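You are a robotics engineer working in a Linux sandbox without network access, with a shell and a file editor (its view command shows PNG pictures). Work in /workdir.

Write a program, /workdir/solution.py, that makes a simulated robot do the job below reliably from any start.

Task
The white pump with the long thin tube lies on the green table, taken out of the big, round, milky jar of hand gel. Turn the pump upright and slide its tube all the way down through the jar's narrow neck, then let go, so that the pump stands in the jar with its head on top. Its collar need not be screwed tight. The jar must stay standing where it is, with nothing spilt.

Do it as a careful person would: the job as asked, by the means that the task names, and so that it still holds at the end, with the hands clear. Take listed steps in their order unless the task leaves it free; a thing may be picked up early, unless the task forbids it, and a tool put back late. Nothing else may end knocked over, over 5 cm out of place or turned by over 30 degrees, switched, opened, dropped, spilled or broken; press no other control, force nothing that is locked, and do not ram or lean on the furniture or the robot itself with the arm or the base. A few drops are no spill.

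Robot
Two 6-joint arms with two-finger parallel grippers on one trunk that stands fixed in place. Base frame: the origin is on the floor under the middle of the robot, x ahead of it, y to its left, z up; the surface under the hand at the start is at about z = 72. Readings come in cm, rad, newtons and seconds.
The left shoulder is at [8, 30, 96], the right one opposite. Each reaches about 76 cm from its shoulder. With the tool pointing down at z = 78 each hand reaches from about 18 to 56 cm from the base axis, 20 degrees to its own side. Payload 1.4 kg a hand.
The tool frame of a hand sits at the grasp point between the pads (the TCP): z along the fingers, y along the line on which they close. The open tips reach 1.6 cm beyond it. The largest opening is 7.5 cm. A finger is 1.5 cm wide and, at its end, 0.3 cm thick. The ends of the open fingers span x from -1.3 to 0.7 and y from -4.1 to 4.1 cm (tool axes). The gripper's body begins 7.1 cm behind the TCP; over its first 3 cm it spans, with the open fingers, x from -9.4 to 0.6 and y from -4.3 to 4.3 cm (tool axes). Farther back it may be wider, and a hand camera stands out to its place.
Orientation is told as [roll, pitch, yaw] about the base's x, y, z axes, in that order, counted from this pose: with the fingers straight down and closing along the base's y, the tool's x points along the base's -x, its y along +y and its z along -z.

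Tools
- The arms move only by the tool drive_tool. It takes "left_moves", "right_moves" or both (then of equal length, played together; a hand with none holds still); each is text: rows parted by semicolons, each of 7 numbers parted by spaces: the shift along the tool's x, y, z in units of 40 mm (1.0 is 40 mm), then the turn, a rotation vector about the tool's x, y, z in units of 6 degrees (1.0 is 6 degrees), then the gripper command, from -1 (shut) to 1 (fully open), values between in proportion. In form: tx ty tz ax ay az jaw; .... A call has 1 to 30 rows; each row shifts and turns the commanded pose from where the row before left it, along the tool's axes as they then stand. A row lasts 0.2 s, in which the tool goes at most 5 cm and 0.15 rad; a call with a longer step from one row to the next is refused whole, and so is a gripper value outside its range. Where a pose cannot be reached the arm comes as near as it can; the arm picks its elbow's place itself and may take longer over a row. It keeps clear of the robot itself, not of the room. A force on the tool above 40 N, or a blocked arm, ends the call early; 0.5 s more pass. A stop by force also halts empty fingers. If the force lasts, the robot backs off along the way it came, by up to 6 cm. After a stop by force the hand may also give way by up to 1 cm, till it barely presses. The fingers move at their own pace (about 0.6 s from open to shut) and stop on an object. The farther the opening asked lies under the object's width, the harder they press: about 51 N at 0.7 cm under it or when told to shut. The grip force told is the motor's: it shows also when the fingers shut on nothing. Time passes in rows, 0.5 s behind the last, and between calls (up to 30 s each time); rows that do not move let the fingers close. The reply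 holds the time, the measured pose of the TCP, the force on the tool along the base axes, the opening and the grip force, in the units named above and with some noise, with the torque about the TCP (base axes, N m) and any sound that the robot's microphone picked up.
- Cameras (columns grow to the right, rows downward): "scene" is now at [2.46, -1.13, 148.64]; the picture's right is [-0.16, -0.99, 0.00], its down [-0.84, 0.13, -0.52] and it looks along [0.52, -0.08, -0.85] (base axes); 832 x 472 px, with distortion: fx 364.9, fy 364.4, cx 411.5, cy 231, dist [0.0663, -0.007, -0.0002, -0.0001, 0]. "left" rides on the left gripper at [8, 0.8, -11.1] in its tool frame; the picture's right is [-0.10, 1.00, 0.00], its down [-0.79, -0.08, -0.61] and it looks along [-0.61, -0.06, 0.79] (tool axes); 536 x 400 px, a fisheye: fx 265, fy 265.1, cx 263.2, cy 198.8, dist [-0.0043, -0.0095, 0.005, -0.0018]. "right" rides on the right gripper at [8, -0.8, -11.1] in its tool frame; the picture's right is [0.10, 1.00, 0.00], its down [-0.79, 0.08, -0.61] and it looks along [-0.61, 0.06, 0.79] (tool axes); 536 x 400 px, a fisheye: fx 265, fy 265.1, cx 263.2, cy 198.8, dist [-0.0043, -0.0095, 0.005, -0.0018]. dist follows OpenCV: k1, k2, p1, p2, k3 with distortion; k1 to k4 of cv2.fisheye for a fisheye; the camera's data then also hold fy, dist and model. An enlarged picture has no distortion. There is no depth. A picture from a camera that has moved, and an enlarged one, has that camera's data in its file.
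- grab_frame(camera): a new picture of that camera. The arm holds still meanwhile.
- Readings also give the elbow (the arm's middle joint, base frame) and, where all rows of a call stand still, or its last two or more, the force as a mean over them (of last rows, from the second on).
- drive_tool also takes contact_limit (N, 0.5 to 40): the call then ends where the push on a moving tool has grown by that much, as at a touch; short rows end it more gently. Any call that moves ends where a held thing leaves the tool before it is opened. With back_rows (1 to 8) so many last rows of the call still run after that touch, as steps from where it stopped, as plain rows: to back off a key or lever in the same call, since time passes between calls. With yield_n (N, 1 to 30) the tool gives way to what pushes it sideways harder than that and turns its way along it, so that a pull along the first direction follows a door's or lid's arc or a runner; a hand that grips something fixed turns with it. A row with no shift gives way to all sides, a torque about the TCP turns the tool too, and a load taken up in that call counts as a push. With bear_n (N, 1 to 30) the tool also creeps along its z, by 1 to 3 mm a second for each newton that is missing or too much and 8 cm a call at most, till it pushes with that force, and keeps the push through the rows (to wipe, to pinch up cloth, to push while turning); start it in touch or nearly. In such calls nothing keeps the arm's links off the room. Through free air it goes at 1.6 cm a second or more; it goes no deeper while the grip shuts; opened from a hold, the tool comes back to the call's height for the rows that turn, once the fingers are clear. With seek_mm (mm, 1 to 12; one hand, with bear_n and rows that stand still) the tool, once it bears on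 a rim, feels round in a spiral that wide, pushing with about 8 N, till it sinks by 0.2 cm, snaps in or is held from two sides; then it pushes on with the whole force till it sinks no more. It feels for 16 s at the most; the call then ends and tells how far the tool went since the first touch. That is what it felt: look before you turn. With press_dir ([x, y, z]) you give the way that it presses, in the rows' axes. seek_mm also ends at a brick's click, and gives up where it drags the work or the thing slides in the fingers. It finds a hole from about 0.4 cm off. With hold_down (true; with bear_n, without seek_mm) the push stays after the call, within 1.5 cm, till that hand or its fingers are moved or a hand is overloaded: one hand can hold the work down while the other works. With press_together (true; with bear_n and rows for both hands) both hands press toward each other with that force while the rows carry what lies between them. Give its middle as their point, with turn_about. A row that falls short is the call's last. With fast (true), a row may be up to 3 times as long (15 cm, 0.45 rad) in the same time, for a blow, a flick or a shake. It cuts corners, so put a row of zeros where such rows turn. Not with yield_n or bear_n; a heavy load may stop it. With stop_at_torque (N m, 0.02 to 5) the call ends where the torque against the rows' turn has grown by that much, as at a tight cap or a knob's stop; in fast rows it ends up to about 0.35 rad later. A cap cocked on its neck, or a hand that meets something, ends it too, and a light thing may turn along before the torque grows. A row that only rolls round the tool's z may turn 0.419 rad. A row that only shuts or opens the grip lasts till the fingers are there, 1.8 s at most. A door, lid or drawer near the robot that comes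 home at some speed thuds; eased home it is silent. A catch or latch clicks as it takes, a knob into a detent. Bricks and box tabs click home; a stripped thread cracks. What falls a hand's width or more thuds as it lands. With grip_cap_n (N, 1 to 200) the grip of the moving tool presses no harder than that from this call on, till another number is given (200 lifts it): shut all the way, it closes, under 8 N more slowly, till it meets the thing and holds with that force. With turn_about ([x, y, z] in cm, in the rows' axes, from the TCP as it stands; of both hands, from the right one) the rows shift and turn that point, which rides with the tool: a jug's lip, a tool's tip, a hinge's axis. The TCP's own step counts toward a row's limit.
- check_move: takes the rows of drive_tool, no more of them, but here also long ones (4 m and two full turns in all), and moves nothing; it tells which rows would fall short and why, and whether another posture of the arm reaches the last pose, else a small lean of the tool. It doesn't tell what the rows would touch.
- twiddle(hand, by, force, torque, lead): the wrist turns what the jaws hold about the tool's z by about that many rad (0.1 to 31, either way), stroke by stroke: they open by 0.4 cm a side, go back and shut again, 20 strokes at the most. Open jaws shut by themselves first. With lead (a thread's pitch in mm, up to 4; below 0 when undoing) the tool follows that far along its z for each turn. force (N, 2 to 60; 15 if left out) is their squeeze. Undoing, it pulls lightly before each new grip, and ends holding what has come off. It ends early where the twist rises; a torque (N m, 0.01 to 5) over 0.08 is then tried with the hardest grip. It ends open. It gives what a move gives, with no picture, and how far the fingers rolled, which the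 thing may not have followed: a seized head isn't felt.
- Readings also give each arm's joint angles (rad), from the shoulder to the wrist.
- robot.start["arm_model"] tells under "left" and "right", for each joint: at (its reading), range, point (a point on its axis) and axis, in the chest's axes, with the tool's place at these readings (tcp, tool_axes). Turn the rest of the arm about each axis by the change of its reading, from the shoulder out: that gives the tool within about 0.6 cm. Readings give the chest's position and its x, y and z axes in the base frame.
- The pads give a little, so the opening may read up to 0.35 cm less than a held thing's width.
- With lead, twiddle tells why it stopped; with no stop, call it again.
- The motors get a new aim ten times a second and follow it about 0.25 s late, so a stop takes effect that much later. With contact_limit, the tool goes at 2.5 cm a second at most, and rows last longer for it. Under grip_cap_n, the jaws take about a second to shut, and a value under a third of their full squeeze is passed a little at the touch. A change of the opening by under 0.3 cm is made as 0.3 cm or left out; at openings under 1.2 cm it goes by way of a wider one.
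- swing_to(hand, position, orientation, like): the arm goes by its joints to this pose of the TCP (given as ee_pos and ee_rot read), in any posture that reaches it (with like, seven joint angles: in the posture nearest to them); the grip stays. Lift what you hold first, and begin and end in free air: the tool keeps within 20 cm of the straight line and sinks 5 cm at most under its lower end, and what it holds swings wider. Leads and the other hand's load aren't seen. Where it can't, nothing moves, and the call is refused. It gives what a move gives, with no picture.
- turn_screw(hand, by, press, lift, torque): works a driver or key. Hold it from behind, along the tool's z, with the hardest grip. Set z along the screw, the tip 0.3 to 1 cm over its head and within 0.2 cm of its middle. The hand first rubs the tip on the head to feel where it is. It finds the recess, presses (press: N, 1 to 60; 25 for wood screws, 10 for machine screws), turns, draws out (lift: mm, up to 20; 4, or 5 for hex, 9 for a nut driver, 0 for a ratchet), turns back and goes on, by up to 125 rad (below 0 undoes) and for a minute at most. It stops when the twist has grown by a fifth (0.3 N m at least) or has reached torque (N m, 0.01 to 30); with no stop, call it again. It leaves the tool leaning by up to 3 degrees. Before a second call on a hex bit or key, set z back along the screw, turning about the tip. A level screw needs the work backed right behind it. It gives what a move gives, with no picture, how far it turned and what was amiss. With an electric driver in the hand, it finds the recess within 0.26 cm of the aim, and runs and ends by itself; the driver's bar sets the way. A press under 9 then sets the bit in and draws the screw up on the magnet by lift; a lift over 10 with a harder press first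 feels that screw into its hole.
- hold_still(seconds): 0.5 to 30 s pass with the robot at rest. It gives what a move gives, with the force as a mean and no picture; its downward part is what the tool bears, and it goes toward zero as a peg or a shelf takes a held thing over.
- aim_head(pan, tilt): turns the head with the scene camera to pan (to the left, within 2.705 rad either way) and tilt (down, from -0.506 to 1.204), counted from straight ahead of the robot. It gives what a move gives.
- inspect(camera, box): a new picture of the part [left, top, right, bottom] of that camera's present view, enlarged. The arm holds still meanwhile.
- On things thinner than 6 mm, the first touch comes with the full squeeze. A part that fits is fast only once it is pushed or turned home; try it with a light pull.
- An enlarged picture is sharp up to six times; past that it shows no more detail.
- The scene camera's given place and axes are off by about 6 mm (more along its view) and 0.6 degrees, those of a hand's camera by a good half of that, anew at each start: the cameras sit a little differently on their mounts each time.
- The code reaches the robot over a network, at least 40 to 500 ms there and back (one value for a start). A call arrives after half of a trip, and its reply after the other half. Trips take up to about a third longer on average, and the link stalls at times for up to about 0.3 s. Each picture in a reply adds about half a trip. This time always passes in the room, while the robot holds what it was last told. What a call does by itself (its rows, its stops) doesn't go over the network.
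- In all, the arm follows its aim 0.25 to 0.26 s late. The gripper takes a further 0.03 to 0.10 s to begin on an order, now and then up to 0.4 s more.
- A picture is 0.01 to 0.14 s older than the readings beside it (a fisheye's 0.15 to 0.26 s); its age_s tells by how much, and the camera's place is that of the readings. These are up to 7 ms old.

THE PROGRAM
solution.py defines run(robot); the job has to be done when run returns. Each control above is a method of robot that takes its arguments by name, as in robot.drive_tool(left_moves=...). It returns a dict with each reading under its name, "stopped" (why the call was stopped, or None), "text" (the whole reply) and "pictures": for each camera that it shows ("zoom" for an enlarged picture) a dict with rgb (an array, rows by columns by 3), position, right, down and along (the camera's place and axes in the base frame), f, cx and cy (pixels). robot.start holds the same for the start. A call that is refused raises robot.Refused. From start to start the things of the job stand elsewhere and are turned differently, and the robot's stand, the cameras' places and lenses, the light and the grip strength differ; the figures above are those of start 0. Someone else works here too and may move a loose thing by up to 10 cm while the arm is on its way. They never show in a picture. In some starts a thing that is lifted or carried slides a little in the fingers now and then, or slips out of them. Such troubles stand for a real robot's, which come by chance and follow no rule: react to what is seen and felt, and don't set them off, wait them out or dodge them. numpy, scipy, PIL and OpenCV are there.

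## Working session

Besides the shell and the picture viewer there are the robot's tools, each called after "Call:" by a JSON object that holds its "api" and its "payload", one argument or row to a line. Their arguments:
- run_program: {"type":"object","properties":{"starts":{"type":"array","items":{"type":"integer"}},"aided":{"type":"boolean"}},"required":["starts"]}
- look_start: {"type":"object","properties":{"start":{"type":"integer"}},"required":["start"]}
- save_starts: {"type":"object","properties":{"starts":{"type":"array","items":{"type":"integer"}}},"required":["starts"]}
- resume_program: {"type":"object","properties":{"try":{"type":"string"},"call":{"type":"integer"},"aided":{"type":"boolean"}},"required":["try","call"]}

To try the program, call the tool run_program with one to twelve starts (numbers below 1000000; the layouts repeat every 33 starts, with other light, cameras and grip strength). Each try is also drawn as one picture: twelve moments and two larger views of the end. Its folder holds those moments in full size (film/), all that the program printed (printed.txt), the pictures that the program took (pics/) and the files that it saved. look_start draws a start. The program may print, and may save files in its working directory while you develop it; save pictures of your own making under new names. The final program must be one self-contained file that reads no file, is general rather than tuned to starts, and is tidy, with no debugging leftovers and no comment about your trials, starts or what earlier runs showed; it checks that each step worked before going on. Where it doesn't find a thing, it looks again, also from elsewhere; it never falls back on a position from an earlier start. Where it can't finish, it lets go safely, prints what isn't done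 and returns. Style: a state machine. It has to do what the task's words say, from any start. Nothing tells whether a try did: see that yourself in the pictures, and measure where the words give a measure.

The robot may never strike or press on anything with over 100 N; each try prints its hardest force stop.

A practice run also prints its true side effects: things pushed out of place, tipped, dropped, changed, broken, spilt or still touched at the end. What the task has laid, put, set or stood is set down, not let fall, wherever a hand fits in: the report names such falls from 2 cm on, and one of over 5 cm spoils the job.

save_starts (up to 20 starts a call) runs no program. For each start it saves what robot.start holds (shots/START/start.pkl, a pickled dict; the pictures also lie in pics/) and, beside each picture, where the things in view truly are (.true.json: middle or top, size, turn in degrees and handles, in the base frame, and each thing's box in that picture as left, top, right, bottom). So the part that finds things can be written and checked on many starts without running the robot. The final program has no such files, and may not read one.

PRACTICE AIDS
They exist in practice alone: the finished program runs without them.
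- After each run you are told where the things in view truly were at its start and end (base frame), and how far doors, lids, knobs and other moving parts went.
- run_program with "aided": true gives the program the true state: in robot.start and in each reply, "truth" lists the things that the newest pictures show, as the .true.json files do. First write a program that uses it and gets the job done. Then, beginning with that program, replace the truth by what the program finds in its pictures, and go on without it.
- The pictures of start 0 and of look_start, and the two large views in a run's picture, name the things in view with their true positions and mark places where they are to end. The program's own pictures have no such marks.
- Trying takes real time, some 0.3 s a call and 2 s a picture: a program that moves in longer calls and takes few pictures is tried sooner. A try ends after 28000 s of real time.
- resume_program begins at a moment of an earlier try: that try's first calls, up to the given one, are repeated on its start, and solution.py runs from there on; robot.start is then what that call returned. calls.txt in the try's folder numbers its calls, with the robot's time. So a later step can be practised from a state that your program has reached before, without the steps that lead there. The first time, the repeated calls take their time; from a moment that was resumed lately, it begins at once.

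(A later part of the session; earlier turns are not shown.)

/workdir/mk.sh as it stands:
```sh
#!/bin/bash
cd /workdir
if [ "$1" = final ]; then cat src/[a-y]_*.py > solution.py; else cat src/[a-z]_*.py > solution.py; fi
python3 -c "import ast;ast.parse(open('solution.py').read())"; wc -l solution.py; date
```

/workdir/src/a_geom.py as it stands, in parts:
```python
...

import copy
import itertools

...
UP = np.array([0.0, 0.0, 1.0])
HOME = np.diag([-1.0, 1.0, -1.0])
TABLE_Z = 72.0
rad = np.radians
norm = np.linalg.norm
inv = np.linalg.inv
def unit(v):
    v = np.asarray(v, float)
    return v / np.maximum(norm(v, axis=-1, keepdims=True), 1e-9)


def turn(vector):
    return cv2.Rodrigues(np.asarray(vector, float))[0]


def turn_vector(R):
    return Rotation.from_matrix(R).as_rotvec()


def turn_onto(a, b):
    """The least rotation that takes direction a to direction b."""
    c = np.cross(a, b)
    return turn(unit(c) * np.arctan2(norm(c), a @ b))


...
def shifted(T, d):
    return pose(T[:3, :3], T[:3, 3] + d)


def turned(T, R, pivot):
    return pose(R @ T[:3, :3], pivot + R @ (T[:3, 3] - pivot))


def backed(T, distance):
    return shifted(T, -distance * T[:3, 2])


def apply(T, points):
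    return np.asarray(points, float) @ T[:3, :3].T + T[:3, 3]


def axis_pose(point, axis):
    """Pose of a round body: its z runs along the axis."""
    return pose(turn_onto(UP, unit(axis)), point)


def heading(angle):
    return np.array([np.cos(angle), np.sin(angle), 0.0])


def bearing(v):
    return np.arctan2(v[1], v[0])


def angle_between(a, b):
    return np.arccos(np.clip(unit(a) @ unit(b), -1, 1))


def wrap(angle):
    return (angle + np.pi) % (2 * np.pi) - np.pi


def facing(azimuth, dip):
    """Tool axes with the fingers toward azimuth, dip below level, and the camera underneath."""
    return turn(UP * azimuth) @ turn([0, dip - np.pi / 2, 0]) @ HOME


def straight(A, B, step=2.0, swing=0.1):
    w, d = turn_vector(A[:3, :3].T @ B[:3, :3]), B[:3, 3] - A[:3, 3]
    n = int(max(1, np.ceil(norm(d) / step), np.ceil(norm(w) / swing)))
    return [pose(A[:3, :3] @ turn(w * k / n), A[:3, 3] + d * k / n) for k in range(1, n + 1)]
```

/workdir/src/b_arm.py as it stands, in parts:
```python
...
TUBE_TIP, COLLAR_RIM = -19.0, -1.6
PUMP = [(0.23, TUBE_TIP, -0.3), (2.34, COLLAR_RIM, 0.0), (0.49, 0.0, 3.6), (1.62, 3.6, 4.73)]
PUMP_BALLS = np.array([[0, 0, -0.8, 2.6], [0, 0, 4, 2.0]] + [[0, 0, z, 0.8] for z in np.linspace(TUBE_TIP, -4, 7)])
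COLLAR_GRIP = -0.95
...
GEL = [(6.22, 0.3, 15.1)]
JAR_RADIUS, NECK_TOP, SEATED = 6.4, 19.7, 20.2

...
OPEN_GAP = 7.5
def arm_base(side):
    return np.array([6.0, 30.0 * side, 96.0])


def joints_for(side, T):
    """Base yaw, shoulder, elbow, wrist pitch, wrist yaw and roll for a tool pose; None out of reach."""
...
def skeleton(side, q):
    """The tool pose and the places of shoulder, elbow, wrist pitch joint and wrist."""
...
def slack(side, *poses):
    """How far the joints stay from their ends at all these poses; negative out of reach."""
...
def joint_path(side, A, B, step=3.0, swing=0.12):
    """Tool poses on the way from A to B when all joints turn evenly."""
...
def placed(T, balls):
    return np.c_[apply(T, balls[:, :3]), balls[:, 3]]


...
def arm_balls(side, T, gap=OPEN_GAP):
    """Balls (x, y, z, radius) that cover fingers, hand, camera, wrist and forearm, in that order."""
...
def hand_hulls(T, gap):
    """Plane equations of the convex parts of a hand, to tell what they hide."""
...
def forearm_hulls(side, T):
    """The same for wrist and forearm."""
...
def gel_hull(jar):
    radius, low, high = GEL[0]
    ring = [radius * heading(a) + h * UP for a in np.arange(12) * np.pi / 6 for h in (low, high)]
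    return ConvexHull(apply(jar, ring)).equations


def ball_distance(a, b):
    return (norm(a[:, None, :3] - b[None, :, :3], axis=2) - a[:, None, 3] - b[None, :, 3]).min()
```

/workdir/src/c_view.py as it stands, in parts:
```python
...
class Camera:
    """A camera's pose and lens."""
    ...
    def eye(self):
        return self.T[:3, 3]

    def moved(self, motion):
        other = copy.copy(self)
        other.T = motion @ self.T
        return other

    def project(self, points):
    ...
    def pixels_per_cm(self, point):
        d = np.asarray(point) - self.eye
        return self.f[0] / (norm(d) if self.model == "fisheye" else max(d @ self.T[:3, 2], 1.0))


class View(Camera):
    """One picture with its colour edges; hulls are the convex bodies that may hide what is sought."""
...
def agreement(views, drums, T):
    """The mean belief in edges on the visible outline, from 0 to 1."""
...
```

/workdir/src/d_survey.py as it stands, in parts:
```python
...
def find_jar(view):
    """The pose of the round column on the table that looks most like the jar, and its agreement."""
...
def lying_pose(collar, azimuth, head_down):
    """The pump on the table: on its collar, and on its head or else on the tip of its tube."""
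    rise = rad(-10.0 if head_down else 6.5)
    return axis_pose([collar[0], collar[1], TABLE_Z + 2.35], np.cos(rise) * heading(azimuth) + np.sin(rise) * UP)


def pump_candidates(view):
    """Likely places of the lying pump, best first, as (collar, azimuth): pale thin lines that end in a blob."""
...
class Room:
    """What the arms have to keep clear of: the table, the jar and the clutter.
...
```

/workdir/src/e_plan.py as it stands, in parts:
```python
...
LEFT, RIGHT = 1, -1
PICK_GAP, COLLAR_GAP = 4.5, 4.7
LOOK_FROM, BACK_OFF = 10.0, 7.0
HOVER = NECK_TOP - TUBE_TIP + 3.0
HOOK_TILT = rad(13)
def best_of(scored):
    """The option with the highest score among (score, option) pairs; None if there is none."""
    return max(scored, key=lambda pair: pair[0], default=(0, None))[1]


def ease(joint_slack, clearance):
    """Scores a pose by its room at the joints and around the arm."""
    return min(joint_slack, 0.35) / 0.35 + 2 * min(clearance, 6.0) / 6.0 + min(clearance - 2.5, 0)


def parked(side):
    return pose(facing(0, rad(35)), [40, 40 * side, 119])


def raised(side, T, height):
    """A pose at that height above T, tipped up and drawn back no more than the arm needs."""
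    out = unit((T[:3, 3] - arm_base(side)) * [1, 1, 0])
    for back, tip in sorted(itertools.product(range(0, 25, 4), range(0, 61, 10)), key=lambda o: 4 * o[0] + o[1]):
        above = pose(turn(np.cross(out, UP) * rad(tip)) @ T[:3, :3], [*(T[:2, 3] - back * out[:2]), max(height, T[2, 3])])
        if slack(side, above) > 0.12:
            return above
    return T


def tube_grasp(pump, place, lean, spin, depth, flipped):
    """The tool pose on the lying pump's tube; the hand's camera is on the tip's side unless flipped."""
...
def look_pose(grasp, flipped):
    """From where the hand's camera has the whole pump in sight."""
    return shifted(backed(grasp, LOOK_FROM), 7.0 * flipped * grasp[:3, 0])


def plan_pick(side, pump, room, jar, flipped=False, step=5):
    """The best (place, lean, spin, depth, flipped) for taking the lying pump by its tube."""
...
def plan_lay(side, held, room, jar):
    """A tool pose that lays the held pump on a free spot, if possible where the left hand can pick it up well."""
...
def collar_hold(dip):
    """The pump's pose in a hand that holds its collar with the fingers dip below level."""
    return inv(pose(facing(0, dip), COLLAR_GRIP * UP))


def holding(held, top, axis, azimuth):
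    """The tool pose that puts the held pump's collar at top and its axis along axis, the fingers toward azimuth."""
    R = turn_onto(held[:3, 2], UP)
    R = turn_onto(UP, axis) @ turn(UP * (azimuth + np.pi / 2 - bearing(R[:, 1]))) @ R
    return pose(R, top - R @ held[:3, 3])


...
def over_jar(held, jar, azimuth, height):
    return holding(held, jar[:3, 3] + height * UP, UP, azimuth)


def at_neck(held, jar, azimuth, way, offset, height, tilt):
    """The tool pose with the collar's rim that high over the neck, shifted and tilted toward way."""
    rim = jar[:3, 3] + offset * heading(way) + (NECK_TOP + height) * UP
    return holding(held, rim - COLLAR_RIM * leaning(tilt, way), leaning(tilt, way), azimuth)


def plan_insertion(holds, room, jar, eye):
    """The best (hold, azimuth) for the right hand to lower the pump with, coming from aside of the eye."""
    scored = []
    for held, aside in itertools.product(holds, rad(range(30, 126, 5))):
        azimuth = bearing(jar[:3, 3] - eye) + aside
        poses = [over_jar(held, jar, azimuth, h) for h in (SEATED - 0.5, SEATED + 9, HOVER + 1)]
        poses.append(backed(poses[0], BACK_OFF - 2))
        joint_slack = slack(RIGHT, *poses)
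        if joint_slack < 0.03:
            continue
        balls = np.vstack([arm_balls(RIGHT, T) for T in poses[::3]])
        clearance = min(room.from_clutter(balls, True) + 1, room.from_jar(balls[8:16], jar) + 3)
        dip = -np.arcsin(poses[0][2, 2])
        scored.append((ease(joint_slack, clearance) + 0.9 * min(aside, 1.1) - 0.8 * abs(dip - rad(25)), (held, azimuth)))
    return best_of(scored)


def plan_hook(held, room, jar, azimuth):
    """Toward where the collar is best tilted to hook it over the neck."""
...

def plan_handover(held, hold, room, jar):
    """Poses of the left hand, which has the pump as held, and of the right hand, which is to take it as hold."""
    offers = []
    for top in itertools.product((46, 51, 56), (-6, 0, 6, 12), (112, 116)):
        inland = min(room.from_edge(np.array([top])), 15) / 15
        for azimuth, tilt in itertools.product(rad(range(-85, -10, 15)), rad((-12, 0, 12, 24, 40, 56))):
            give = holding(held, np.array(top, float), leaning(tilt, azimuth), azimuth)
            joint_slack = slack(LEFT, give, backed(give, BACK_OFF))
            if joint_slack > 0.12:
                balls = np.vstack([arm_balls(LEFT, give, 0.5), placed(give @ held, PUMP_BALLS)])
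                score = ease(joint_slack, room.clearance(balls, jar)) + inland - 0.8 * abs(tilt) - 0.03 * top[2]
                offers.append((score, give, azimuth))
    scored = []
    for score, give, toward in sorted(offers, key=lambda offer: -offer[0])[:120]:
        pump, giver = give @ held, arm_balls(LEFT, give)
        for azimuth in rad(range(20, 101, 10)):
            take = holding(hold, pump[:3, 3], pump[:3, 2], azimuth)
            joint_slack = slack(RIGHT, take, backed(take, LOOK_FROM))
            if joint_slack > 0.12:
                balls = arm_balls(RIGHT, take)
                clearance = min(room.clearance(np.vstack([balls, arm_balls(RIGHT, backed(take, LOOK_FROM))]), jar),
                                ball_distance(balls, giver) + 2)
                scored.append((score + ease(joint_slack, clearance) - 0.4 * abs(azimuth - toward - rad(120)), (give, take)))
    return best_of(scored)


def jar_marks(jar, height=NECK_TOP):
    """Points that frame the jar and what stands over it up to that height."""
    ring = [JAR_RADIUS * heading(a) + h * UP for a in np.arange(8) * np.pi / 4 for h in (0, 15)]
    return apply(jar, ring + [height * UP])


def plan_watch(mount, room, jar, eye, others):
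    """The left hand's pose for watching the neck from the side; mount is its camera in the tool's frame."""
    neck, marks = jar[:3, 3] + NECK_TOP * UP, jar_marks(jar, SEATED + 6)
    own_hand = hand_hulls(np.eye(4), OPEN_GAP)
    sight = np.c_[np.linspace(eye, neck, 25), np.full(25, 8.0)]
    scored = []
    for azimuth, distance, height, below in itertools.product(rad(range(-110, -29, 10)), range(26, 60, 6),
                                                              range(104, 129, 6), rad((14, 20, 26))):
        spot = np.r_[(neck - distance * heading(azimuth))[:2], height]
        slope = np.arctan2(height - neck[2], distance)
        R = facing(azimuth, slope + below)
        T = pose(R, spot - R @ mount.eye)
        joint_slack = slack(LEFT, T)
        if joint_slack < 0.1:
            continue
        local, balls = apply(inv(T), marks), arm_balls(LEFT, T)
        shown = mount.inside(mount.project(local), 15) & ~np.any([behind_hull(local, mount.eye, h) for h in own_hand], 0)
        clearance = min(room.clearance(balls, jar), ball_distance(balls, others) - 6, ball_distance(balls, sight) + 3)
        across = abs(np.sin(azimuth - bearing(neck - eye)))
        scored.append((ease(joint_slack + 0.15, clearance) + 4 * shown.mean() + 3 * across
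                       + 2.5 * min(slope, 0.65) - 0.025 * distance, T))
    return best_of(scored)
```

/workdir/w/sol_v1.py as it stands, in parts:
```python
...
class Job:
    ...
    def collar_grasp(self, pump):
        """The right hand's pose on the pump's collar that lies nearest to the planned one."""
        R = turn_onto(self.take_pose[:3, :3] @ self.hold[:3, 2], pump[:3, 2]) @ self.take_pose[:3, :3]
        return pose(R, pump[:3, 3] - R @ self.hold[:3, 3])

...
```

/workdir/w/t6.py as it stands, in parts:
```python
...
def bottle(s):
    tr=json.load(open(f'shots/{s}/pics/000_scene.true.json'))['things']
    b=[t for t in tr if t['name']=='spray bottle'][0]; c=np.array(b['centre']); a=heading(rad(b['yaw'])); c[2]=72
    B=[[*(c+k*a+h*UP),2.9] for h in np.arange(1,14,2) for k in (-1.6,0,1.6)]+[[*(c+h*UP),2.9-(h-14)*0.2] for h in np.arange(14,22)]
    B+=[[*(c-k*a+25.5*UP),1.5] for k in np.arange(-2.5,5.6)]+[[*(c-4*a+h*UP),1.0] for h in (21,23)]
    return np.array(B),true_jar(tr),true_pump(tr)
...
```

View /workdir/start0/pics/000_scene.png

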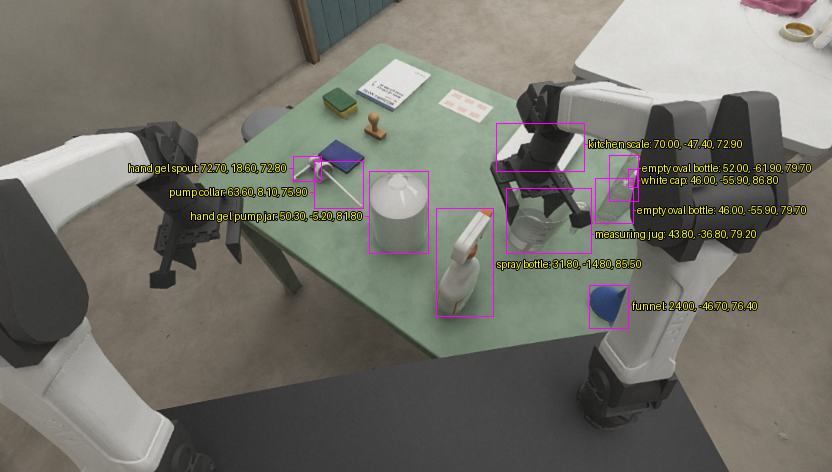

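```bash
cd /workdir && cp src/g_job.py w/g_job_v1.py && cat > src/f_rig.py <<'EOF'


# ---------------------------------------------------------------- the robot

class Dropped(Exception):
    """The pump has left the hand that held it."""


class Blocked(Exception):
    """A move was cut short."""


class Arm:
    """One arm. held is the pump's pose in its hand, lead how far the command has run ahead of the tool."""

    def __init__(self, rig, name, side):
        self.rig, self.name, self.side = rig, name, side
        self.jaw = 1.0
        self.held, self.held_gap = None, 0.0
        self.lead = np.zeros(3)
        self.mount = Camera(rig.reading["pictures"][name]).moved(inv(self.pose))

    @property
    def pose(self):
        turns, place = (self.rig.reading[self.name + key] for key in ("_ee_rot", "_ee_pos"))
        return pose(Rotation.from_euler("xyz", turns).as_matrix() @ HOME, place)

    @property
    def gap(self):
        return max(self.rig.reading[self.name + "_finger_gap"], 0.0)

    def balls(self, T=None):
        T = self.pose if T is None else T
        balls = arm_balls(self.side, T, self.gap)
        return balls if self.held is None else np.vstack([balls, placed(T @ self.held, PUMP_BALLS)])

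    def hulls(self):
        return hand_hulls(self.pose, self.gap)

    def drive(self, steps, **options):
        rows = [(*step[:3, 3] / 4, *turn_vector(step[:3, :3]) / rad(6), self.jaw) for step in steps]
        options[self.name + "_moves"] = ";".join(" ".join("%.4f" % v for v in row) for row in rows)
        self.rig.reading = self.rig.robot.drive_tool(**options)

    def follow(self, poses, **options):
        """Drives through the poses, counted from where the tool is read to be."""
        steps = [inv(A) @ B for A, B in zip([self.pose] + poses, poses)]
        for first in range(0, len(steps), 30):
            self.drive(steps[first:first + 30], **options)
            self.rig.check_grips()
            if self.rig.reading["stopped"]:
                raise Blocked(self.rig.reading["stopped"])
        self.lead = self.lead + poses[-1][:3, 3] - self.pose[:3, 3]

    def move(self, goal, step=1.5, within=0.3, tries=1):
        """Goes straight to the goal; further tries make up for what friction leaves undone."""
        for _ in range(tries):
            self.follow(straight(self.pose, goal, step, 0.06))
            if norm(self.pose[:3, 3] - goal[:3, 3]) < within:
                break

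    def touch(self, goal):
        """Goes slowly toward the goal until something is in the way."""
        with contextlib.suppress(Blocked):
            self.follow(straight(self.pose, goal, 0.5, 0.06), contact_limit=10)

    def back_off(self):
        self.move(backed(self.pose, BACK_OFF))

    def open(self, gap=OPEN_GAP):
        self.held, self.jaw = None, 2 * gap / OPEN_GAP - 1
        for _ in range(3):
            self.drive([np.eye(4)] * 3)
            if self.gap > gap - 0.6:
                break

    def shut(self):
        self.jaw = -1.0
        self.drive([np.eye(4)] * 4)

    def hold(self, held):
        self.held, self.held_gap = held, self.gap


class Rig:
    """The robot's arms and cameras."""

    def __init__(self, robot):
        self.robot, self.reading = robot, robot.start
        self.left, self.right = Arm(self, "left", LEFT), Arm(self, "right", RIGHT)
        self.arms = {"left": self.left, "right": self.right}
        self.head = Camera(robot.start["pictures"]["scene"])

    @property
    def holder(self):
        return next((arm for arm in self.arms.values() if arm.held is not None), None)

    def other(self, arm):
        return self.right if arm is self.left else self.left

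    def check_grips(self):
        arm = self.holder
        if arm is not None and arm.gap < min(arm.held_gap, 0.5) / 2:
            arm.held = None
            raise Dropped("the pump slipped out of the %s hand" % arm.name)

    def aim_head(self, pan, tilt):
        self.reading = self.robot.aim_head(pan=pan, tilt=tilt)
        self.head = self.picture("scene")
        return self.head

    def picture(self, name):
        hulls = self.left.hulls() + self.right.hulls()
        return View(self.robot.grab_frame(camera=name)["pictures"][name], hulls)

    def close_up(self, name, points, margin):
        """An enlarged picture of the points, with margin cm around them."""
        camera = self.arms[name].mount.moved(self.arms[name].pose) if name in self.arms else self.head
        uv, size = camera.project(points), np.array([camera.width, camera.height])
        half = np.ptp(uv, axis=0) / 2 + margin * camera.pixels_per_cm(np.mean(points, 0))
        shape = np.array([1.0, 1.0]) if name in self.arms else size / size[1]
        half = shape * np.clip((half / shape).max(), size[1] / 12, size[1] / 2 - 1)
        middle = np.clip((uv.min(0) + uv.max(0)) / 2, half, size - half)
        box = [int(v) for v in (*(middle - half), *(middle + half))]
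        hulls = self.left.hulls() + self.right.hulls()
        return View(self.robot.inspect(camera=name, box=box)["pictures"]["zoom"], hulls)
EOF
cat > src/g_job.py <<'EOF'


# ---------------------------------------------------------------- the job

HEAD_AIMS = [(0.0, 0.85), (0.4, 0.95), (-0.4, 0.95), (0.0, 0.65)]
GOOD_MATCH, SURE_MATCH = 0.42, 0.55
PUMP_ENDS = [[0, 0, TUBE_TIP], [0, 0, 5]]


class JarLost(Exception):
    """The jar is no longer where it was seen."""


class Stuck(Exception):
    """The job cannot be finished."""


class Job:
    """The state machine: each state is a method that returns the name of the next."""

    MOST_VISITS = {"regrip": 3, "lay_down": 3, "seat": 14}

    def __init__(self, robot):
        self.rig = Rig(robot)
        self.left, self.right = self.rig.left, self.rig.right
        self.troubles = (Dropped, Blocked, JarLost, robot.Refused)
        self.visits = collections.Counter()
        self.room = self.jar = None
        self.pump = None  # its pose while no hand holds it
        self.in_neck = False  # whether its tube is in or just over the neck
        self.seen = None  # its pose from the right hand's reading, such that it is true to the jar
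        self.fixes = {}  # for each camera the motion that makes it true to the jar
        self.hold = self.azimuth = self.take_pose = None
        self.tried_offers, self.tried_watches = [], []

    def run(self):
        state = "survey"
        try:
            while state != "done":
                state = self.step(state)
            print("Done: the pump stands in the jar.")
        except Stuck as reason:
            print("Not done: the pump is not known to stand in the jar, as %s." % reason)
            self.let_go()

    def step(self, state):
        self.visits[state] += 1
        if self.visits[state] > self.MOST_VISITS.get(state, 9):
            raise Stuck("the step '%s' was needed too often" % state)
        try:
            return getattr(self, state)()
        except self.troubles as reason:
            print("Trouble in the step '%s': %s" % (state, reason))
            return "recover"

    # ---- moving

    def travel(self, arm, goal):
        """Goes to the goal by the first route that keeps clear of the room, the pump and the other arm."""
        others = self.rig.other(arm).balls()
        if self.pump is not None:
            others = np.vstack([others, placed(self.pump, PUMP_BALLS)])

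        def clearance(T):
            balls = arm.balls(T)
            return min(self.room.clearance(balls, self.jar), ball_distance(balls, others))

        start, routes = arm.pose, [[]]
        for height in (92, 100, 108, 116):
            up, over = raised(arm.side, start, height), raised(arm.side, goal, height)
            routes += [[over], [up], [up, over]]
        routes.append([up, parked(arm.side), over])
        enough, scored = min(4.5, clearance(start) - 0.3, clearance(goal) - 0.3), []
        for route in routes:
            stops = [start] + route + [goal]
            path = [T for A, B in zip(stops, stops[1:]) for T in joint_path(arm.side, A, B)]
            gaps = np.array([clearance(T) for T in path])
            scored.append((gaps.min() - 0.1 * np.maximum(4.5 - gaps, 0).sum(), path))
            if gaps.min() >= enough and (gaps < 3).sum() <= 4:
                scored = scored[-1:]
                break
        arm.follow(best_of(scored))
        arm.move(goal)

    def park(self, arm):
        """Takes the hand up and out of the head camera's way."""
        if arm.held is None:
            arm.jaw = 1.0
        if norm(arm.pose[:3, 3] - parked(arm.side)[:3, 3]) < 2:
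            return
        if self.room is not None:
            self.travel(arm, parked(arm.side))
            return
        lift = next((h for h in range(12, 0, -1) if slack(arm.side, shifted(arm.pose, h * UP)) > 0.03), 0)
        arm.move(shifted(arm.pose, lift * UP), step=2.5)
        up = raised(arm.side, arm.pose, 110)
        arm.follow(joint_path(arm.side, arm.pose, up) + joint_path(arm.side, up, parked(arm.side)))

    def post_watch(self):
        """Sets the left hand's camera beside the jar, at a place not yet tried."""
        held = self.hold if self.right.held is None else self.seen
        poses = [self.right.pose] + [over_jar(held, self.jar, self.azimuth, height) for height in (SEATED, HOVER)]
        others = np.vstack([self.right.balls(T) for T in poses])
        watch = plan_watch(self.left.mount, self.room, self.jar, self.rig.head.eye, others, self.tried_watches)
        if watch is None:
            raise Stuck("the left hand finds no place to watch the jar from")
        self.tried_watches.append(watch)
        self.fixes.pop("left", None)
        self.left.jaw = 1.0
        self.travel(self.left, watch)
        self.view_by_jar("left", NECK_TOP, self.right.pose)

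    def grip_collar(self, pump, take, most_turn):
        """The right hand closes in on the collar by its own camera and grips it; tells whether it has it."""
        right = self.right
        for distance in (4.5, 0.0):
            right.move(backed(collar_grasp(take, self.hold, pump, most_turn), distance), 1.2, 0.2, tries=3)
            pump = self.see_from_hand(right, pump, 1.5, 3)
            if pump is None:
                return False
        goal = collar_grasp(take, self.hold, pump, most_turn)
        if norm(goal[:3, 3] - right.pose[:3, 3]) > 0.25:
            right.move(goal, within=0.15, tries=3)
        if norm(goal[:3, 3] - right.pose[:3, 3]) > 0.7:
            return False
        held = inv(right.pose) @ pump
        right.shut()
        if abs(right.gap - COLLAR_GAP) > 0.6:
            right.open()
            return False
        right.hold(held)
        return True

    def steer(self, height):
        """Moves the held pump to stand upright on the jar's axis with its collar's top at that height."""
        pump = self.right.pose @ self.seen
        goal = turned(self.right.pose, turn_onto(pump[:3, 2], UP), pump[:3, 3])
        self.right.move(shifted(goal, self.jar[:3, 3] + height * UP - pump[:3, 3]), 1.0, 0.2, tries=2)

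    def nudge(self, goal, sink):
        """One small step to over the goal, with the collar's rim a little lower than it has come so far."""
        rim_now, rim_goal = (apply(T @ self.seen, COLLAR_RIM * UP) for T in (self.right.pose, goal))
        self.right.follow(straight(self.right.pose, shifted(goal, (rim_now[2] - sink - rim_goal[2]) * UP), 2.0, 0.14))

    # ---- seeing

    def see_jar(self, view):
        """Finds the jar in the head camera's view and measures it in a close-up; tells whether it is there."""
        jar, match = find_jar(view)
        if match < 0.3:
            return False
        close = self.rig.close_up("scene", jar_marks(jar), 4)
        jar, match = locate([close], GEL, jar, jar[:3, 3], (3, 3, 0.5, 0.008, 0.008, 0.001), 2.0, 0)
        if match < GOOD_MATCH:
            return False
        self.jar = pose(np.eye(3), [*apply(jar, NECK_TOP * UP)[:2], TABLE_Z])
        self.fixes = {"scene": self.jar @ inv(jar)}
        return True

    def see_lying_pump(self, name, view):
        """The pose of the pump on the table in that camera's view, or None."""
        spread = (3, 3, 0.4, 0.05, 0.05, 0.2) if name == "scene" else (3, 3, 2, 0.12, 0.12, 0.2)
        found = []
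        for collar, azimuth in pump_candidates(view):
            guesses = [lying_pose(collar, azimuth, head_down) for head_down in (True, False)]
            close = self.rig.close_up(name, apply(guesses[0], PUMP_ENDS), 6)
            close.hulls.append(gel_hull(self.jar))
            found += [locate([close], PUMP, guess, guess[:3, 3], spread, 4.0, 6) for guess in guesses]
            if max(match for _, match in found) > 0.6:
                break
        return best_of((match, pump) for pump, match in found if match > GOOD_MATCH)

    def hand_view(self, arm):
        view = self.rig.picture(arm.name)
        view.hulls.append(gel_hull(self.jar))
        return view

    def see_from_hand(self, arm, expected, distance, lean, spread=(2, 2, 2, 0.15, 0.15, 0.15)):
        """The pump's pose by the hand's own camera, true to that hand; None if it isn't there."""
        pump, match = locate([self.hand_view(arm)], PUMP, expected, expected[:3, 3], spread, distance, lean)
        return pump if match > GOOD_MATCH else None

    def see_swung(self, holder, distance):
        """The held pump by the right hand's camera, however it has swung between the pads; None if it isn't seen."""
        view, grip, found = self.hand_view(self.right), holder.pose, []
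        for swing in rad((0, 20, -20, 40, -40, 60, -60, 80, -80)):
            expected = turned(grip @ holder.held, turn(swing * grip[:3, 1]), grip[:3, 3])
            found.append(locate([view], PUMP, expected, expected[:3, 3], (2, 2, 2, 0.15, 0.15, 0.15), distance, 12))
            if found[-1][1] > SURE_MATCH:
                break
        return best_of((match, pump) for pump, match in found if match > GOOD_MATCH)

    def see_in_hand(self):
        """Looks how the pump now sits in the right hand."""
        pump = self.see_swung(self.right, 2.0 if abs(self.right.gap - COLLAR_GAP) < 0.6 else 4.5)
        if pump is not None:
            held = inv(self.right.pose) @ pump
            self.seen = self.seen @ inv(self.right.held) @ held
            self.right.held = held

    def view_by_jar(self, name, height, hand):
        """A close-up of the jar, with the camera's pose set right by the jar; hand is the right hand's pose."""
        known, fix = name in self.fixes, self.fixes.get(name, np.eye(4))
        view = self.rig.close_up(name, apply(inv(fix), jar_marks(self.jar, height)), 2.0 if known else 5.0).moved(fix)
        hiding = hand_hulls(hand, self.right.gap) + forearm_hulls(RIGHT, hand)
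        view.hulls = hiding + hand_hulls(fix @ self.left.pose, self.left.gap)
        if known:
            jar, match = locate([view], GEL, self.jar, self.jar[:3, 3], (0.4, 0.4, 0.1, 0.003, 0.003, 0.001), 1.5, 0)
        else:
            jar, match = locate([view], GEL, self.jar, view.eye, (1.2, 1.2, 1.2, 0.08, 0.08, 0.08), 5.5, 6)
        if match < GOOD_MATCH:
            raise JarLost("the %s camera does not find the jar where it was" % name)
        self.fixes[name] = self.jar @ inv(jar) @ fix
        view = view.moved(self.jar @ inv(jar))
        view.hulls = hiding + hand_hulls(self.fixes[name] @ self.left.pose, self.left.gap) + [gel_hull(self.jar)]
        return view

    def see_over_jar(self, distance=1.5, lean=3):
        """The held pump's pose, true to the jar, from the head camera and the left hand's camera; or None."""
        for _ in range(2):
            expected = self.right.pose @ self.seen
            hand = expected @ inv(self.right.held)
            views = [self.view_by_jar(name, expected[2, 3] - TABLE_Z + 5, hand) for name in ("scene", "left")]
            pump, match = locate(views, PUMP, expected, expected[:3, 3], (1, 1, 1, 0.08, 0.08, 0.08), distance, lean, 1.5)
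            if match > GOOD_MATCH:
                self.seen = inv(self.right.pose) @ pump
                return pump
            self.see_in_hand()
            distance, lean = 3.5, 9
        return None

    def off_axis(self, pump):
        """How far the pump's axis passes from the middle of the neck."""
        crossing = pump[:3, 3] + pump[:3, 2] * (TABLE_Z + NECK_TOP - pump[2, 3]) / pump[2, 2]
        return norm(crossing[:2] - self.jar[:2, 3])

    def known_balls(self):
        """Covers what the head camera sees that is no clutter: the jar, the pump and the arms."""
        known = [placed(self.jar, np.array([[0, 0, h, 7.5] for h in (1, 5, 10, 15)]))]
        if self.pump is not None:
            known.append(placed(self.pump, PUMP_BALLS + [0, 0, 0, 1.2]))
        for arm in (self.left, self.right):
            shoulder, elbow = skeleton(arm.side, joints_for(arm.side, parked(arm.side)))[1][:2]
            known += [arm.balls() + [0, 0, 0, 2], np.c_[np.linspace(shoulder - 8 * UP, elbow, 8), np.full(8, 7.5)]]
        return np.vstack(known)

    # ---- states

    def survey(self):
        """Finds the jar, the clutter and the pump, and chooses how to hold it for the jar's sake."""
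        self.park(self.left)
        self.park(self.right)
        lying, overview = self.rig.holder is None and not self.in_neck, None
        for pan, tilt in HEAD_AIMS:
            overview = self.rig.aim_head(pan, tilt)
            if self.see_jar(overview):
                if lying:
                    self.pump = self.see_lying_pump("scene", overview)
                if not lying or self.pump is not None:
                    break
        else:
            overview = self.rig.aim_head(*HEAD_AIMS[0])
            if not self.see_jar(overview):
                raise Stuck("the jar was not found")
        self.room = Room(overview, self.known_balls())
        plan = plan_insertion([collar_hold(dip) for dip in rad(range(-15, 41, 5))], self.room, self.jar, overview.eye)
        if plan is None:
            raise Stuck("the jar is out of reach")
        self.hold, self.azimuth = plan
        if lying:
            return "search" if self.pump is None else "pick"
        return {self.left: "offer", self.right: "hover", None: "check"}[self.rig.holder]

    def search(self):
        """Looks for the pump with the hands' cameras, which see behind things."""
        for arm in (self.left, self.right):
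            self.travel(arm, lookout(arm.side))
            self.pump = self.see_lying_pump(arm.name, self.rig.picture(arm.name))
            self.park(arm)
            if self.pump is not None:
                return "pick"
        raise Stuck("the pump was not found")

    def pick(self):
        """Takes the lying pump by its tube, checking its place twice on the way."""
        for arm, flipped in itertools.product((self.left, self.right), (False, True)):
            grasp = plan_pick(arm.side, self.pump, self.room, self.jar, flipped)
            if grasp is not None:
                break
        else:
            raise Stuck("no hand can get at the pump")
        self.travel(arm, look_pose(tube_grasp(self.pump, *grasp), flipped))
        pump = self.see_from_hand(arm, self.pump, 4.5, 9)
        if pump is None:
            return "survey"
        arm.jaw = 2 * PICK_GAP / OPEN_GAP - 1
        arm.move(backed(tube_grasp(pump, *grasp), 3.5), tries=2)
        pump = self.see_from_hand(arm, pump, 1.5, 0, (0.5, 0.5, 0.5, 0.01, 0.01, 0.03))
        if pump is not None:
            arm.move(tube_grasp(pump, *grasp), 0.8, 0.2, tries=3)
            arm.shut()
            if 0.1 < arm.gap < 1.0:
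                arm.hold(inv(arm.pose) @ pump)
                self.pump = None
                arm.move(shifted(backed(arm.pose, 3), 4 * UP))
                return "offer" if arm is self.left else "lay_down"
            arm.open(PICK_GAP)
        arm.back_off()
        return "survey"

    def lay_down(self):
        """Lays the held pump on a free spot of the table, to take it anew."""
        arm = self.rig.holder
        self.park(self.rig.other(arm))
        goal = plan_lay(arm.side, arm.held, self.room, self.jar)
        if goal is None:
            raise Stuck("there is no spot to lay it down")
        self.travel(arm, shifted(goal, 6 * UP))
        arm.touch(goal)
        self.pump = arm.pose @ arm.held
        arm.open(min(arm.gap + 4, OPEN_GAP))
        arm.back_off()
        return "survey"

    def offer(self):
        """The left hand holds the pump up, head on top, where the right hand can take it."""
        plan = plan_handover(self.left.held, self.hold, self.room, self.jar, self.tried_offers)
        if plan is None:
            return "lay_down"
        give, self.take_pose = plan
        self.tried_offers.append(give)
        self.park(self.right)
        self.travel(self.left, give)
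        self.travel(self.right, backed(self.take_pose, LOOK_FROM))
        return "take"

    def take(self):
        """The right hand grips the collar; then the left hand lets go."""
        left, right = self.left, self.right
        pump = self.see_swung(left, 5.0)
        if pump is None:
            return "offer"
        was, now = left.held[:3, 2], left.pose[:3, :3].T @ pump[:3, 2]
        swing = wrap(np.arctan2(now[0], now[2]) - np.arctan2(was[0], was[2]))
        if abs(swing) > rad(18):
            left.held = pose(turn([0, swing, 0]), 0) @ left.held
            return "offer"
        if not self.grip_collar(pump, self.take_pose, rad(20)):
            right.move(backed(self.take_pose, LOOK_FROM))
            return "offer" if self.visits["take"] % 2 == 0 else "take"
        left.open(PICK_GAP)
        left.back_off()
        self.seen = right.held
        self.see_in_hand()
        return "hover"

    def hover(self):
        """Brings the left hand's camera beside the jar, and the pump upright over the neck."""
        plan = plan_insertion([self.seen], self.room, self.jar, self.rig.head.eye)
        if plan is None:
            return "lay_down"
        self.azimuth = plan[1]
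        self.post_watch()
        self.travel(self.right, over_jar(self.seen, self.jar, self.azimuth, HOVER))
        return "aim"

    def aim(self):
        """Sets the tube's tip just over the middle of the neck."""
        self.in_neck = True
        pump = self.see_over_jar(3.5, 9)
        for _ in range(5):
            if pump is None:
                break
            above = pump[2, 3] + TUBE_TIP - TABLE_Z - NECK_TOP
            if self.off_axis(pump) < 0.45 and angle_between(pump[:3, 2], UP) < rad(3) and above < 2.5:
                return "lower"
            self.steer(NECK_TOP - TUBE_TIP + 1.5)
            pump = self.see_over_jar()
        return "withdraw"

    def lower(self):
        """Slides the tube down the neck in stages, until the collar is near it."""
        for height in (NECK_TOP - TUBE_TIP - 3, SEATED + 9, SEATED + 3.5):
            self.steer(height)
            pump = self.see_over_jar()
            if pump is None or self.off_axis(pump) > 1.7:
                return "withdraw"
        return "seat"

    def withdraw(self):
        """Draws the pump straight up, clear of the neck, for a new try."""
        pump = self.right.pose @ self.seen
        goal = turned(self.right.pose, turn_onto(pump[:3, 2], UP), pump[:3, 3])
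        self.right.move(shifted(goal, (TABLE_Z + HOVER - pump[2, 3]) * UP), tries=2)
        self.in_neck = False
        return "hover"

    def seat(self):
        """Dips the tilted collar's low edge beside the neck, draws it against the neck and rights it there.

        The collar fits too closely to be set straight down; this way the neck itself centres it.
        """
        right = self.right
        way = plan_hook(self.seen, self.room, self.jar, self.azimuth)

        def goal(offset, tilt, height=0.0):
            return at_neck(self.seen, self.jar, self.azimuth, way, offset, height, tilt)

        right.move(goal(0.6, HOOK_TILT, 1.6), tries=2)
        if self.see_over_jar() is None:
            return "withdraw"
        for height in (1.4, 1.0, 0.6, 0.2):
            right.move(goal(0.6, HOOK_TILT, height))
        free_lead = right.lead
        right.move(goal(0.6, HOOK_TILT, -0.1))
        for offset in (0.2, -0.1, -0.35, -0.4):
            self.nudge(goal(offset, HOOK_TILT), 0.05)
        for share in (0.7, 0.4, 0.15, 0):
            self.nudge(goal(-0.35, share * HOOK_TILT), 0.15)
        for _ in range(3):
            self.nudge(goal(0, 0), 0.4)
        right.move(shifted(right.pose, (free_lead - right.lead)[2] * UP))
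        pump = self.see_over_jar()
        if pump is not None and pump[2, 3] < TABLE_Z + SEATED + 0.45 + 0.15 * self.visits["seat"]:
            return "release"
        right.move(shifted(right.pose, 2.5 * UP))
        return "withdraw" if self.see_over_jar() is None else "seat"

    def release(self):
        """Lets go and takes the right hand away."""
        self.pump = shifted(self.jar, SEATED * UP)
        self.right.open()
        if norm(self.right.pose[:3, 3] - self.pump[:3, 3]) < 12:
            self.right.back_off()
        self.park(self.right)
        return "check"

    def check(self):
        """Makes sure that the pump stands upright in the jar, all the way down."""
        expected = shifted(self.jar, SEATED * UP)
        for again in (False, True):
            if again or "left" not in self.fixes:
                self.post_watch()
            views = [self.view_by_jar(name, SEATED + 7, self.right.pose) for name in ("scene", "left")]
            pump, match = locate(views, PUMP, expected, expected[:3, 3], (1, 1, 1, 0.2, 0.2, 0.2), 2.0, 27)
            if min(match, agreement(views, PUMP[2:], pump)) > GOOD_MATCH:
                break
        else:
            self.pump, self.in_neck = None, False
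            return "survey"
        self.pump = pump
        if pump[2, 3] > TABLE_Z + SEATED + 0.75 or angle_between(pump[:3, 2], UP) > rad(8):
            return "regrip"
        self.park(self.left)
        return "done"

    def regrip(self):
        """Takes the pump that sits on top of the neck by its collar again and lifts it a little."""
        right = self.right
        take = collar_grasp(over_jar(self.hold, self.jar, self.azimuth, SEATED), self.hold, self.pump, 0)
        self.travel(right, backed(take, BACK_OFF))
        pump = self.see_from_hand(right, self.pump, 4.5, 12)
        if pump is None or not self.grip_collar(pump, take, 0):
            return "release"
        self.seen, self.pump = inv(right.pose) @ self.pump, None
        right.move(shifted(right.pose, 2.5 * UP))
        self.see_in_hand()
        return "withdraw" if self.see_over_jar(2.5, 6) is None else "seat"

    def recover(self):
        """After a stop, a slip or a lost jar: gets the hands clear, to start over with what they hold."""
        if self.in_neck and self.right.held is not None:
            self.withdraw()
        for arm in (self.left, self.right):
            if arm.held is None and self.room is not None and norm(arm.pose[:3, 3] - parked(arm.side)[:3, 3]) > 8:
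                arm.open()
                arm.back_off()
        return "survey"

    def let_go(self):
        """Sets the pump down, on the neck if its tube is there, and takes the hands away."""
        with contextlib.suppress(Stuck, *self.troubles):
            if self.right.held is not None and self.in_neck:
                self.right.touch(shifted(self.right.pose, (TABLE_Z + SEATED - (self.right.pose @ self.seen)[2, 3]) * UP))
                self.release()
            elif self.rig.holder is not None:
                self.lay_down()
        for arm in (self.left, self.right):
            with contextlib.suppress(*self.troubles):
                if arm.held is not None:
                    arm.touch(shifted(arm.pose, (TABLE_Z - arm.balls()[:, 2].min()) * UP))
                arm.open()
                self.park(arm)


def run(robot):
    Job(robot).run()
EOF
python3 - <<'EOF'
import re
p='/workdir/src/a_geom.py'; s=open(p).read()
s=s.replace("import copy\n","import collections\nimport contextlib\nimport copy\n"); open(p,'w').write(s)
p='/workdir/src/b_arm.py'; s=open(p).read()
s=s.replace("6.4, 19.7, 20.2","6.4, 19.6, 20.2"); open(p,'w').write(s)
p='/workdir/src/e_plan.py'; s=open(p).read()
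s=s.replace('''def raised(side''','''def lookout(side):
    """From where the hand's camera looks down over the table."""
    return pose(facing(-side * rad(30), rad(75)), [52, 26 * side, 108])


def untried(T, tried):
    return all(norm(T[:3, 3] - other[:3, 3]) > 7 for other in tried[-3:])


def raised(side''')
s=s.replace('''def holding(held''','''def collar_grasp(take, hold, pump, most_turn):
    """The tool pose on the pump's collar, turned from take toward the pump's axis by most_turn at the most."""
    w = turn_vector(turn_onto(take[:3, :3] @ hold[:3, 2], pump[:3, 2]))
    return pose(turn(unit(w) * min(norm(w), most_turn)) @ take[:3, :3], apply(pump, COLLAR_GRIP * UP))


def holding(held''')
s=s.replace("def plan_handover(held, hold, room, jar):","def plan_handover(held, hold, room, jar, tried):")
s=s.replace("score = ease(joint_slack, room.clearance(balls, jar)) + inland - 0.8 * abs(tilt) - 0.03 * top[2]\n                offers.append((score, give, azimuth))",
"score = ease(joint_slack, room.clearance(balls, jar)) + inland - 0.8 * abs(tilt) - 0.03 * top[2]\n                offers.append((score + 0.5 * untried(give, tried), give, azimuth))")
s=s.replace("def plan_watch(mount, room, jar, eye, others):","def plan_watch(mount, room, jar, eye, others, tried):")
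s=s.replace("+ 2.5 * min(slope, 0.65) - 0.025 * distance, T))","+ 2.5 * min(slope, 0.65) - 0.025 * distance + untried(T, tried), T))")
s=s.replace('''        poses.append(backed(poses[0], BACK_OFF - 2))
        joint_slack = slack(RIGHT, *poses)
        if joint_slack < 0.03:
            continue
''','''        poses.append(backed(poses[0], BACK_OFF - 2))
        joint_slack = slack(RIGHT, *poses)
        if joint_slack < 0.03:
            continue
        spare = sum(slack(RIGHT, *(shifted(T, extra * outward) for T in poses)) > 0 for extra in (1, 2, 3))
''')
s=s.replace('''coming from aside of the eye."""
    scored = []
''','''coming from aside of the eye."""
    outward, scored = heading(bearing(jar[:3, 3] - arm_base(RIGHT))), []
''')
s=s.replace("scored.append((ease(joint_slack, clearance) + 0.9 * min(aside, 1.1) - 0.8 * abs(dip - rad(25)), (held, azimuth)))",
"cost = 0.8 * abs(dip - rad(25)) - 0.9 * min(aside, 1.1) - 0.4 * spare\n        scored.append((ease(joint_slack, clearance) - cost, (held, azimuth)))")
open(p,'w').write(s)
EOF
cat > src/z_debug.py <<'EOF'

# ---- development only
import pickle, time, traceback
np.set_printoptions(precision=2, suppress=True, linewidth=200)
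LOG=[]; TRUTH={}; CUR={}
def say(*a): print(*a,file=CUR['f'],flush=True)
def _tp():
    if 'pump collar' not in TRUTH: return None
    c=np.array(TRUTH['pump collar']['centre'])
    if 'hand gel spout' in TRUTH: a=unit(np.array(TRUTH['hand gel spout']['pivot'])-c)
    elif 'hand gel pump' in TRUTH: a=unit(np.array(TRUTH['hand gel pump']['centre'])-c)
    else: return None
    return axis_pose(c+9.3*a,a)
def _tj():
    if 'hand gel pump jar' in TRUTH: return np.array(TRUTH['hand gel pump jar']['centre'])*[1,1,0]+72*UP
class Spy:
    def __init__(s,r): s.r=r; s.start=r.start; s.Refused=r.Refused; s.n=0
    def __getattr__(s,name):
        def call(**k):
            r=getattr(s.r,name)(**k); s.n+=1
            if r.get('truth') and r['pictures']:
                d={t['name']:t for t in r['truth']}
                if 'pump collar' in d:
                    for n in ('hand gel spout','hand gel pump'): TRUTH.pop(n,None)
                TRUTH.update(d)
            if name=='drive_tool':
                h='left' if 'left_moves' in k else 'right'
                extra=[l[:200] for l in r['text'].split('\n') if not l.startswith(('time_s','left_','right_','chest','head pan')) and 'joints allow' not in l and 'stops so far' not in l and l.strip()]
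                if extra or r['stopped']: say('   !',s.n,h,r['time_s'],r['stopped'],extra,r[h+'_ee_pos'],'gap',r[h+'_finger_gap'])
                elif CUR['state']=='seat': say('     .',s.n,r[h+'_ee_pos'],r[h+'_contact_force'],r[h+'_finger_gap'])
            return r
        return call
_locate=locate
def locate(views,drums,expected,pivot,spread,distance,lean,lean_step=3.0):
    t=time.time(); T,m=_locate(views,drums,expected,pivot,spread,distance,lean,lean_step)
    who=[f.name for f in traceback.extract_stack()[:-1] if not f.name.startswith('<')][-1]; job=CUR['job']
    if who=='find_jar': return T,m
    vs=[dict(rgb=v.rgb.astype(np.uint8),position=v.eye.copy(),right=v.T[:3,0],down=v.T[:3,1],along=v.T[:3,2],f=v.f[0],fy=v.f[1],cx=v.centre[0],cy=v.centre[1],model=v.model,dist=v.dist,hulls=list(v.hulls)) for v in views]
    for d,v in zip(vs,views):
        for old in LOG[-6:]:
            for o in old['views']:
                if o['rgb'].shape==d['rgb'].shape and np.array_equal(o['rgb'],d['rgb']): d['rgb']=o['rgb']
    LOG.append(dict(who=who,state=CUR['state'],views=vs,drums=drums,args=(expected,pivot,spread,distance,lean,lean_step),T=T,m=m,tp=_tp(),tj=_tj(),jar=job.jar,reading={k:v for k,v in job.rig.reading.items() if k not in('pictures','truth','text')}))
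    s='  %d c%d %s %s m=%.2f d=%s %.1fdeg'%(len(LOG)-1,job.rig.robot.n,who,'P' if drums is not GEL else 'J',m,T[:3,3]-expected[:3,3],np.degrees(angle_between(T[:3,2],expected[:3,2])))
    if drums is not GEL and len(views)>1:
        s+=' per %s head %.2f rel %s %s'%(np.array([agreement([v],drums,T) for v in views]),agreement(views,PUMP[2:],T),T[:3,3]-job.jar[:3,3],T[:2,2])
        if _tp() is not None and _tj() is not None: s+=' ERR %s %s'%(T[:3,3]-job.jar[:3,3]-_tp()[:3,3]+_tj(),(T-_tp())[:2,2])
    elif drums is not GEL and _tp() is not None: s+=' err %s %.1f'%((T-_tp())[:3,3],np.degrees(angle_between(T[:3,2],_tp()[:3,2])))
    say(s+' %.1fs'%(time.time()-t)); return T,m
_step=Job.step
def step(self,state):
    CUR['state']=state; CUR['seq'].append(state); say('STATE',state,'t',self.rig.reading['time_s'],'call',self.rig.robot.n,'gaps',self.left.gap,self.right.gap)
    n=_step(self,state)
    if state=='survey' and self.hold is not None: say('  jar',self.jar[:2,3],'true',_tj(),'pump',None if self.pump is None else (self.pump[:3,3],self.pump[:3,2]),'dip %.0f az %.0f'%(np.degrees(-np.arcsin(self.hold[2,2])),np.degrees(self.azimuth)))
    if state=='take' and self.right.held is not None: say('  held',self.right.held[:3,3],self.right.held[:3,2],'planned',self.hold[:3,3],self.hold[:3,2])
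    return n
Job.step=step
def run(robot):
    CUR['f']=open('dbg.txt','w'); CUR['seq']=[]; LOG.clear(); TRUTH.clear()
    CUR['job']=job=Job(Spy(robot))
    try: job.run()
    finally:
        pickle.dump(LOG,open('log.pkl','wb')); print(' '.join(CUR['seq']))
EOF
./mk.sh
cat > w/t10.py <<'EOF'
exec(open('/workdir/w/t6.py').read().split("if __name__")[0])
print('lookout',slack(1,lookout(1)),slack(-1,lookout(-1)))
class Free(Room):
    def __init__(s,B): s.B=B
    def from_clutter(s,b,g=False): return ball_distance(b,s.B)-1
    def from_edge(s,p): return 20
for s in range(33):
    B,J,P=bottle(s); room=Free(B)
    pl=plan_insertion([collar_hold(d) for d in rad(range(-15,41,5))],room,J,np.array([2.5,0,148]))
    if pl is None: print(s,J[:2,3],None); continue
    hold,az=pl; out=heading(bearing(J[:3,3]-arm_base(-1)))
    ps=[over_jar(hold,J,az,h) for h in (SEATED,HOVER)]
    print(s,J[:2,3],'dip %.0f az %.0f'%(np.degrees(-np.arcsin(hold[2,2])),np.degrees(az)),np.array([slack(-1,*[shifted(T,e*out) for T in ps]) for e in (-3,0,2,3,4)]),'cl %.1f camz %.1f'%(room.from_clutter(arm_balls(-1,ps[0])),arm_balls(-1,ps[0])[14,2]-2.1))
EOF
python3 w/t10.py
```

```text
1538 solution.py
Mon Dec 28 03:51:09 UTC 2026
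lookout -1.0 -1.0
0 [50.3 -5.2] dip 20 az 84 [0.44 0.46 0.46 0.34 0.07] cl 5.2 camz 85.3
1 [ 74.  -11.6] dip -5 az 41 [ 0.54  0.51 -1.   -1.   -1.  ] cl 2.1 camz 79.8
2 [57.9 -1.8] dip 20 az 58 [ 0.91  0.69  0.47  0.31 -1.  ] cl 5.3 camz 85.3
3 [ 55.6 -18.2] dip 25 az 46 [0.86 0.87 0.88 0.82 0.75] cl 10.5 camz 86.5
4 [ 63.2 -12.2] dip 15 az 54 [ 0.74  0.69  0.47  0.3  -1.  ] cl 9.3 camz 84.1
5 [59.8 -8.1] dip 10 az 72 [ 0.44  0.45  0.46  0.32 -1.  ] cl 5.2 camz 82.9
6 [43.5 -1.6] dip 25 az 93 [0.42 0.4  0.36 0.33 0.27] cl 5.7 camz 86.5
7 [ 66.3 -10. ] dip 5 az 56 [ 0.68  0.69  0.48  0.31 -1.  ] cl 7.9 camz 81.8
8 [56.1 -8.6] dip 15 az 76 [ 0.42  0.43  0.44  0.31 -1.  ] cl 6.1 camz 84.1
9 [62.1 -2. ] dip 5 az 68 [ 0.59  0.61  0.47  0.29 -1.  ] cl 5.0 camz 81.8
10 [68.2 -8.6] dip 5 az 43 [0.71 0.76 0.54 0.4  0.14] cl 6.0 camz 81.8
11 [ 65.8 -14.8] dip 10 az 52 [ 0.69  0.7   0.48  0.31 -1.  ] cl 10.3 camz 82.9
12 [53.3 -9.5] dip 25 az 54 [0.89 0.9  0.88 0.81 0.74] cl 6.1 camz 86.5
13 [ 53.  -13.5] dip 25 az 50 [0.89 0.9  0.91 0.91 0.87] cl 7.2 camz 86.5
14 [ 65.6 -20.2] dip 15 az 42 [0.81 0.72 0.51 0.36 0.05] cl 8.6 camz 84.1
15 [ 69.8 -14.2] dip 0 az 48 [ 0.6   0.7   0.5   0.33 -1.  ] cl 4.7 camz 80.8
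16 [60.5 -6.3] dip 25 az 24 [ 0.92  0.7   0.49  0.34 -1.  ] cl 5.4 camz 86.5
17 [58.1 -9. ] dip 25 az 51 [0.94 0.73 0.54 0.41 0.22] cl 7.6 camz 86.5
18 [ 63.7 -10.4] dip 20 az 20 [1.   0.78 0.6  0.48 0.33] cl 1.2 camz 85.3
19 [49.1 -2.8] dip 20 az 87 [ 0.45  0.46  0.47  0.33 -1.  ] cl 4.7 camz 85.3
20 [ 71.3 -11.3] dip 0 az 36 [ 0.59  0.69  0.53  0.37 -1.  ] cl 5.9 camz 80.8
21 [ 46.2 -11.4] dip 25 az 80 [0.42 0.43 0.41 0.4  0.38] cl 4.5 camz 86.5
22 [42.6 -3.2] dip 20 az 95 [0.37 0.38 0.39 0.39 0.38] cl 4.5 camz 85.3
23 [44.  -2.4] dip 25 az 92 [0.42 0.4  0.36 0.33 0.27] cl 5.8 camz 86.5
24 [61.9 -8.8] dip 15 az 57 [ 0.75  0.71  0.5   0.35 -1.  ] cl 7.8 camz 84.1
25 [54.2 -6.2] dip 25 az 58 [0.89 0.85 0.7  0.62 0.51] cl 6.2 camz 86.5
26 [ 58.2 -18.7] dip 25 az 46 [0.84 0.84 0.69 0.59 0.49] cl 11.7 camz 86.5
27 [66.1 -9.3] dip 5 az 57 [ 0.68  0.69  0.48  0.3  -1.  ] cl 7.6 camz 81.8
28 [64.1 -0.5] dip 5 az 55 [0.72 0.75 0.54 0.39 0.12] cl 8.5 camz 81.8
29 [52.7 -4.7] dip 20 az 75 [0.58 0.59 0.6  0.51 0.38] cl 2.7 camz 85.3
30 [ 69.9 -19.9] dip 5 az 39 [0.72 0.76 0.55 0.41 0.18] cl 7.1 camz 81.8
31 [63.9 -2.6] dip 15 az 43 [ 0.88  0.62  0.35 -1.   -1.  ] cl 2.6 camz 84.1
32 [65.7 -6.2] dip 5 az 54 [0.73 0.74 0.53 0.38 0.09] cl 5.9 camz 81.8
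```

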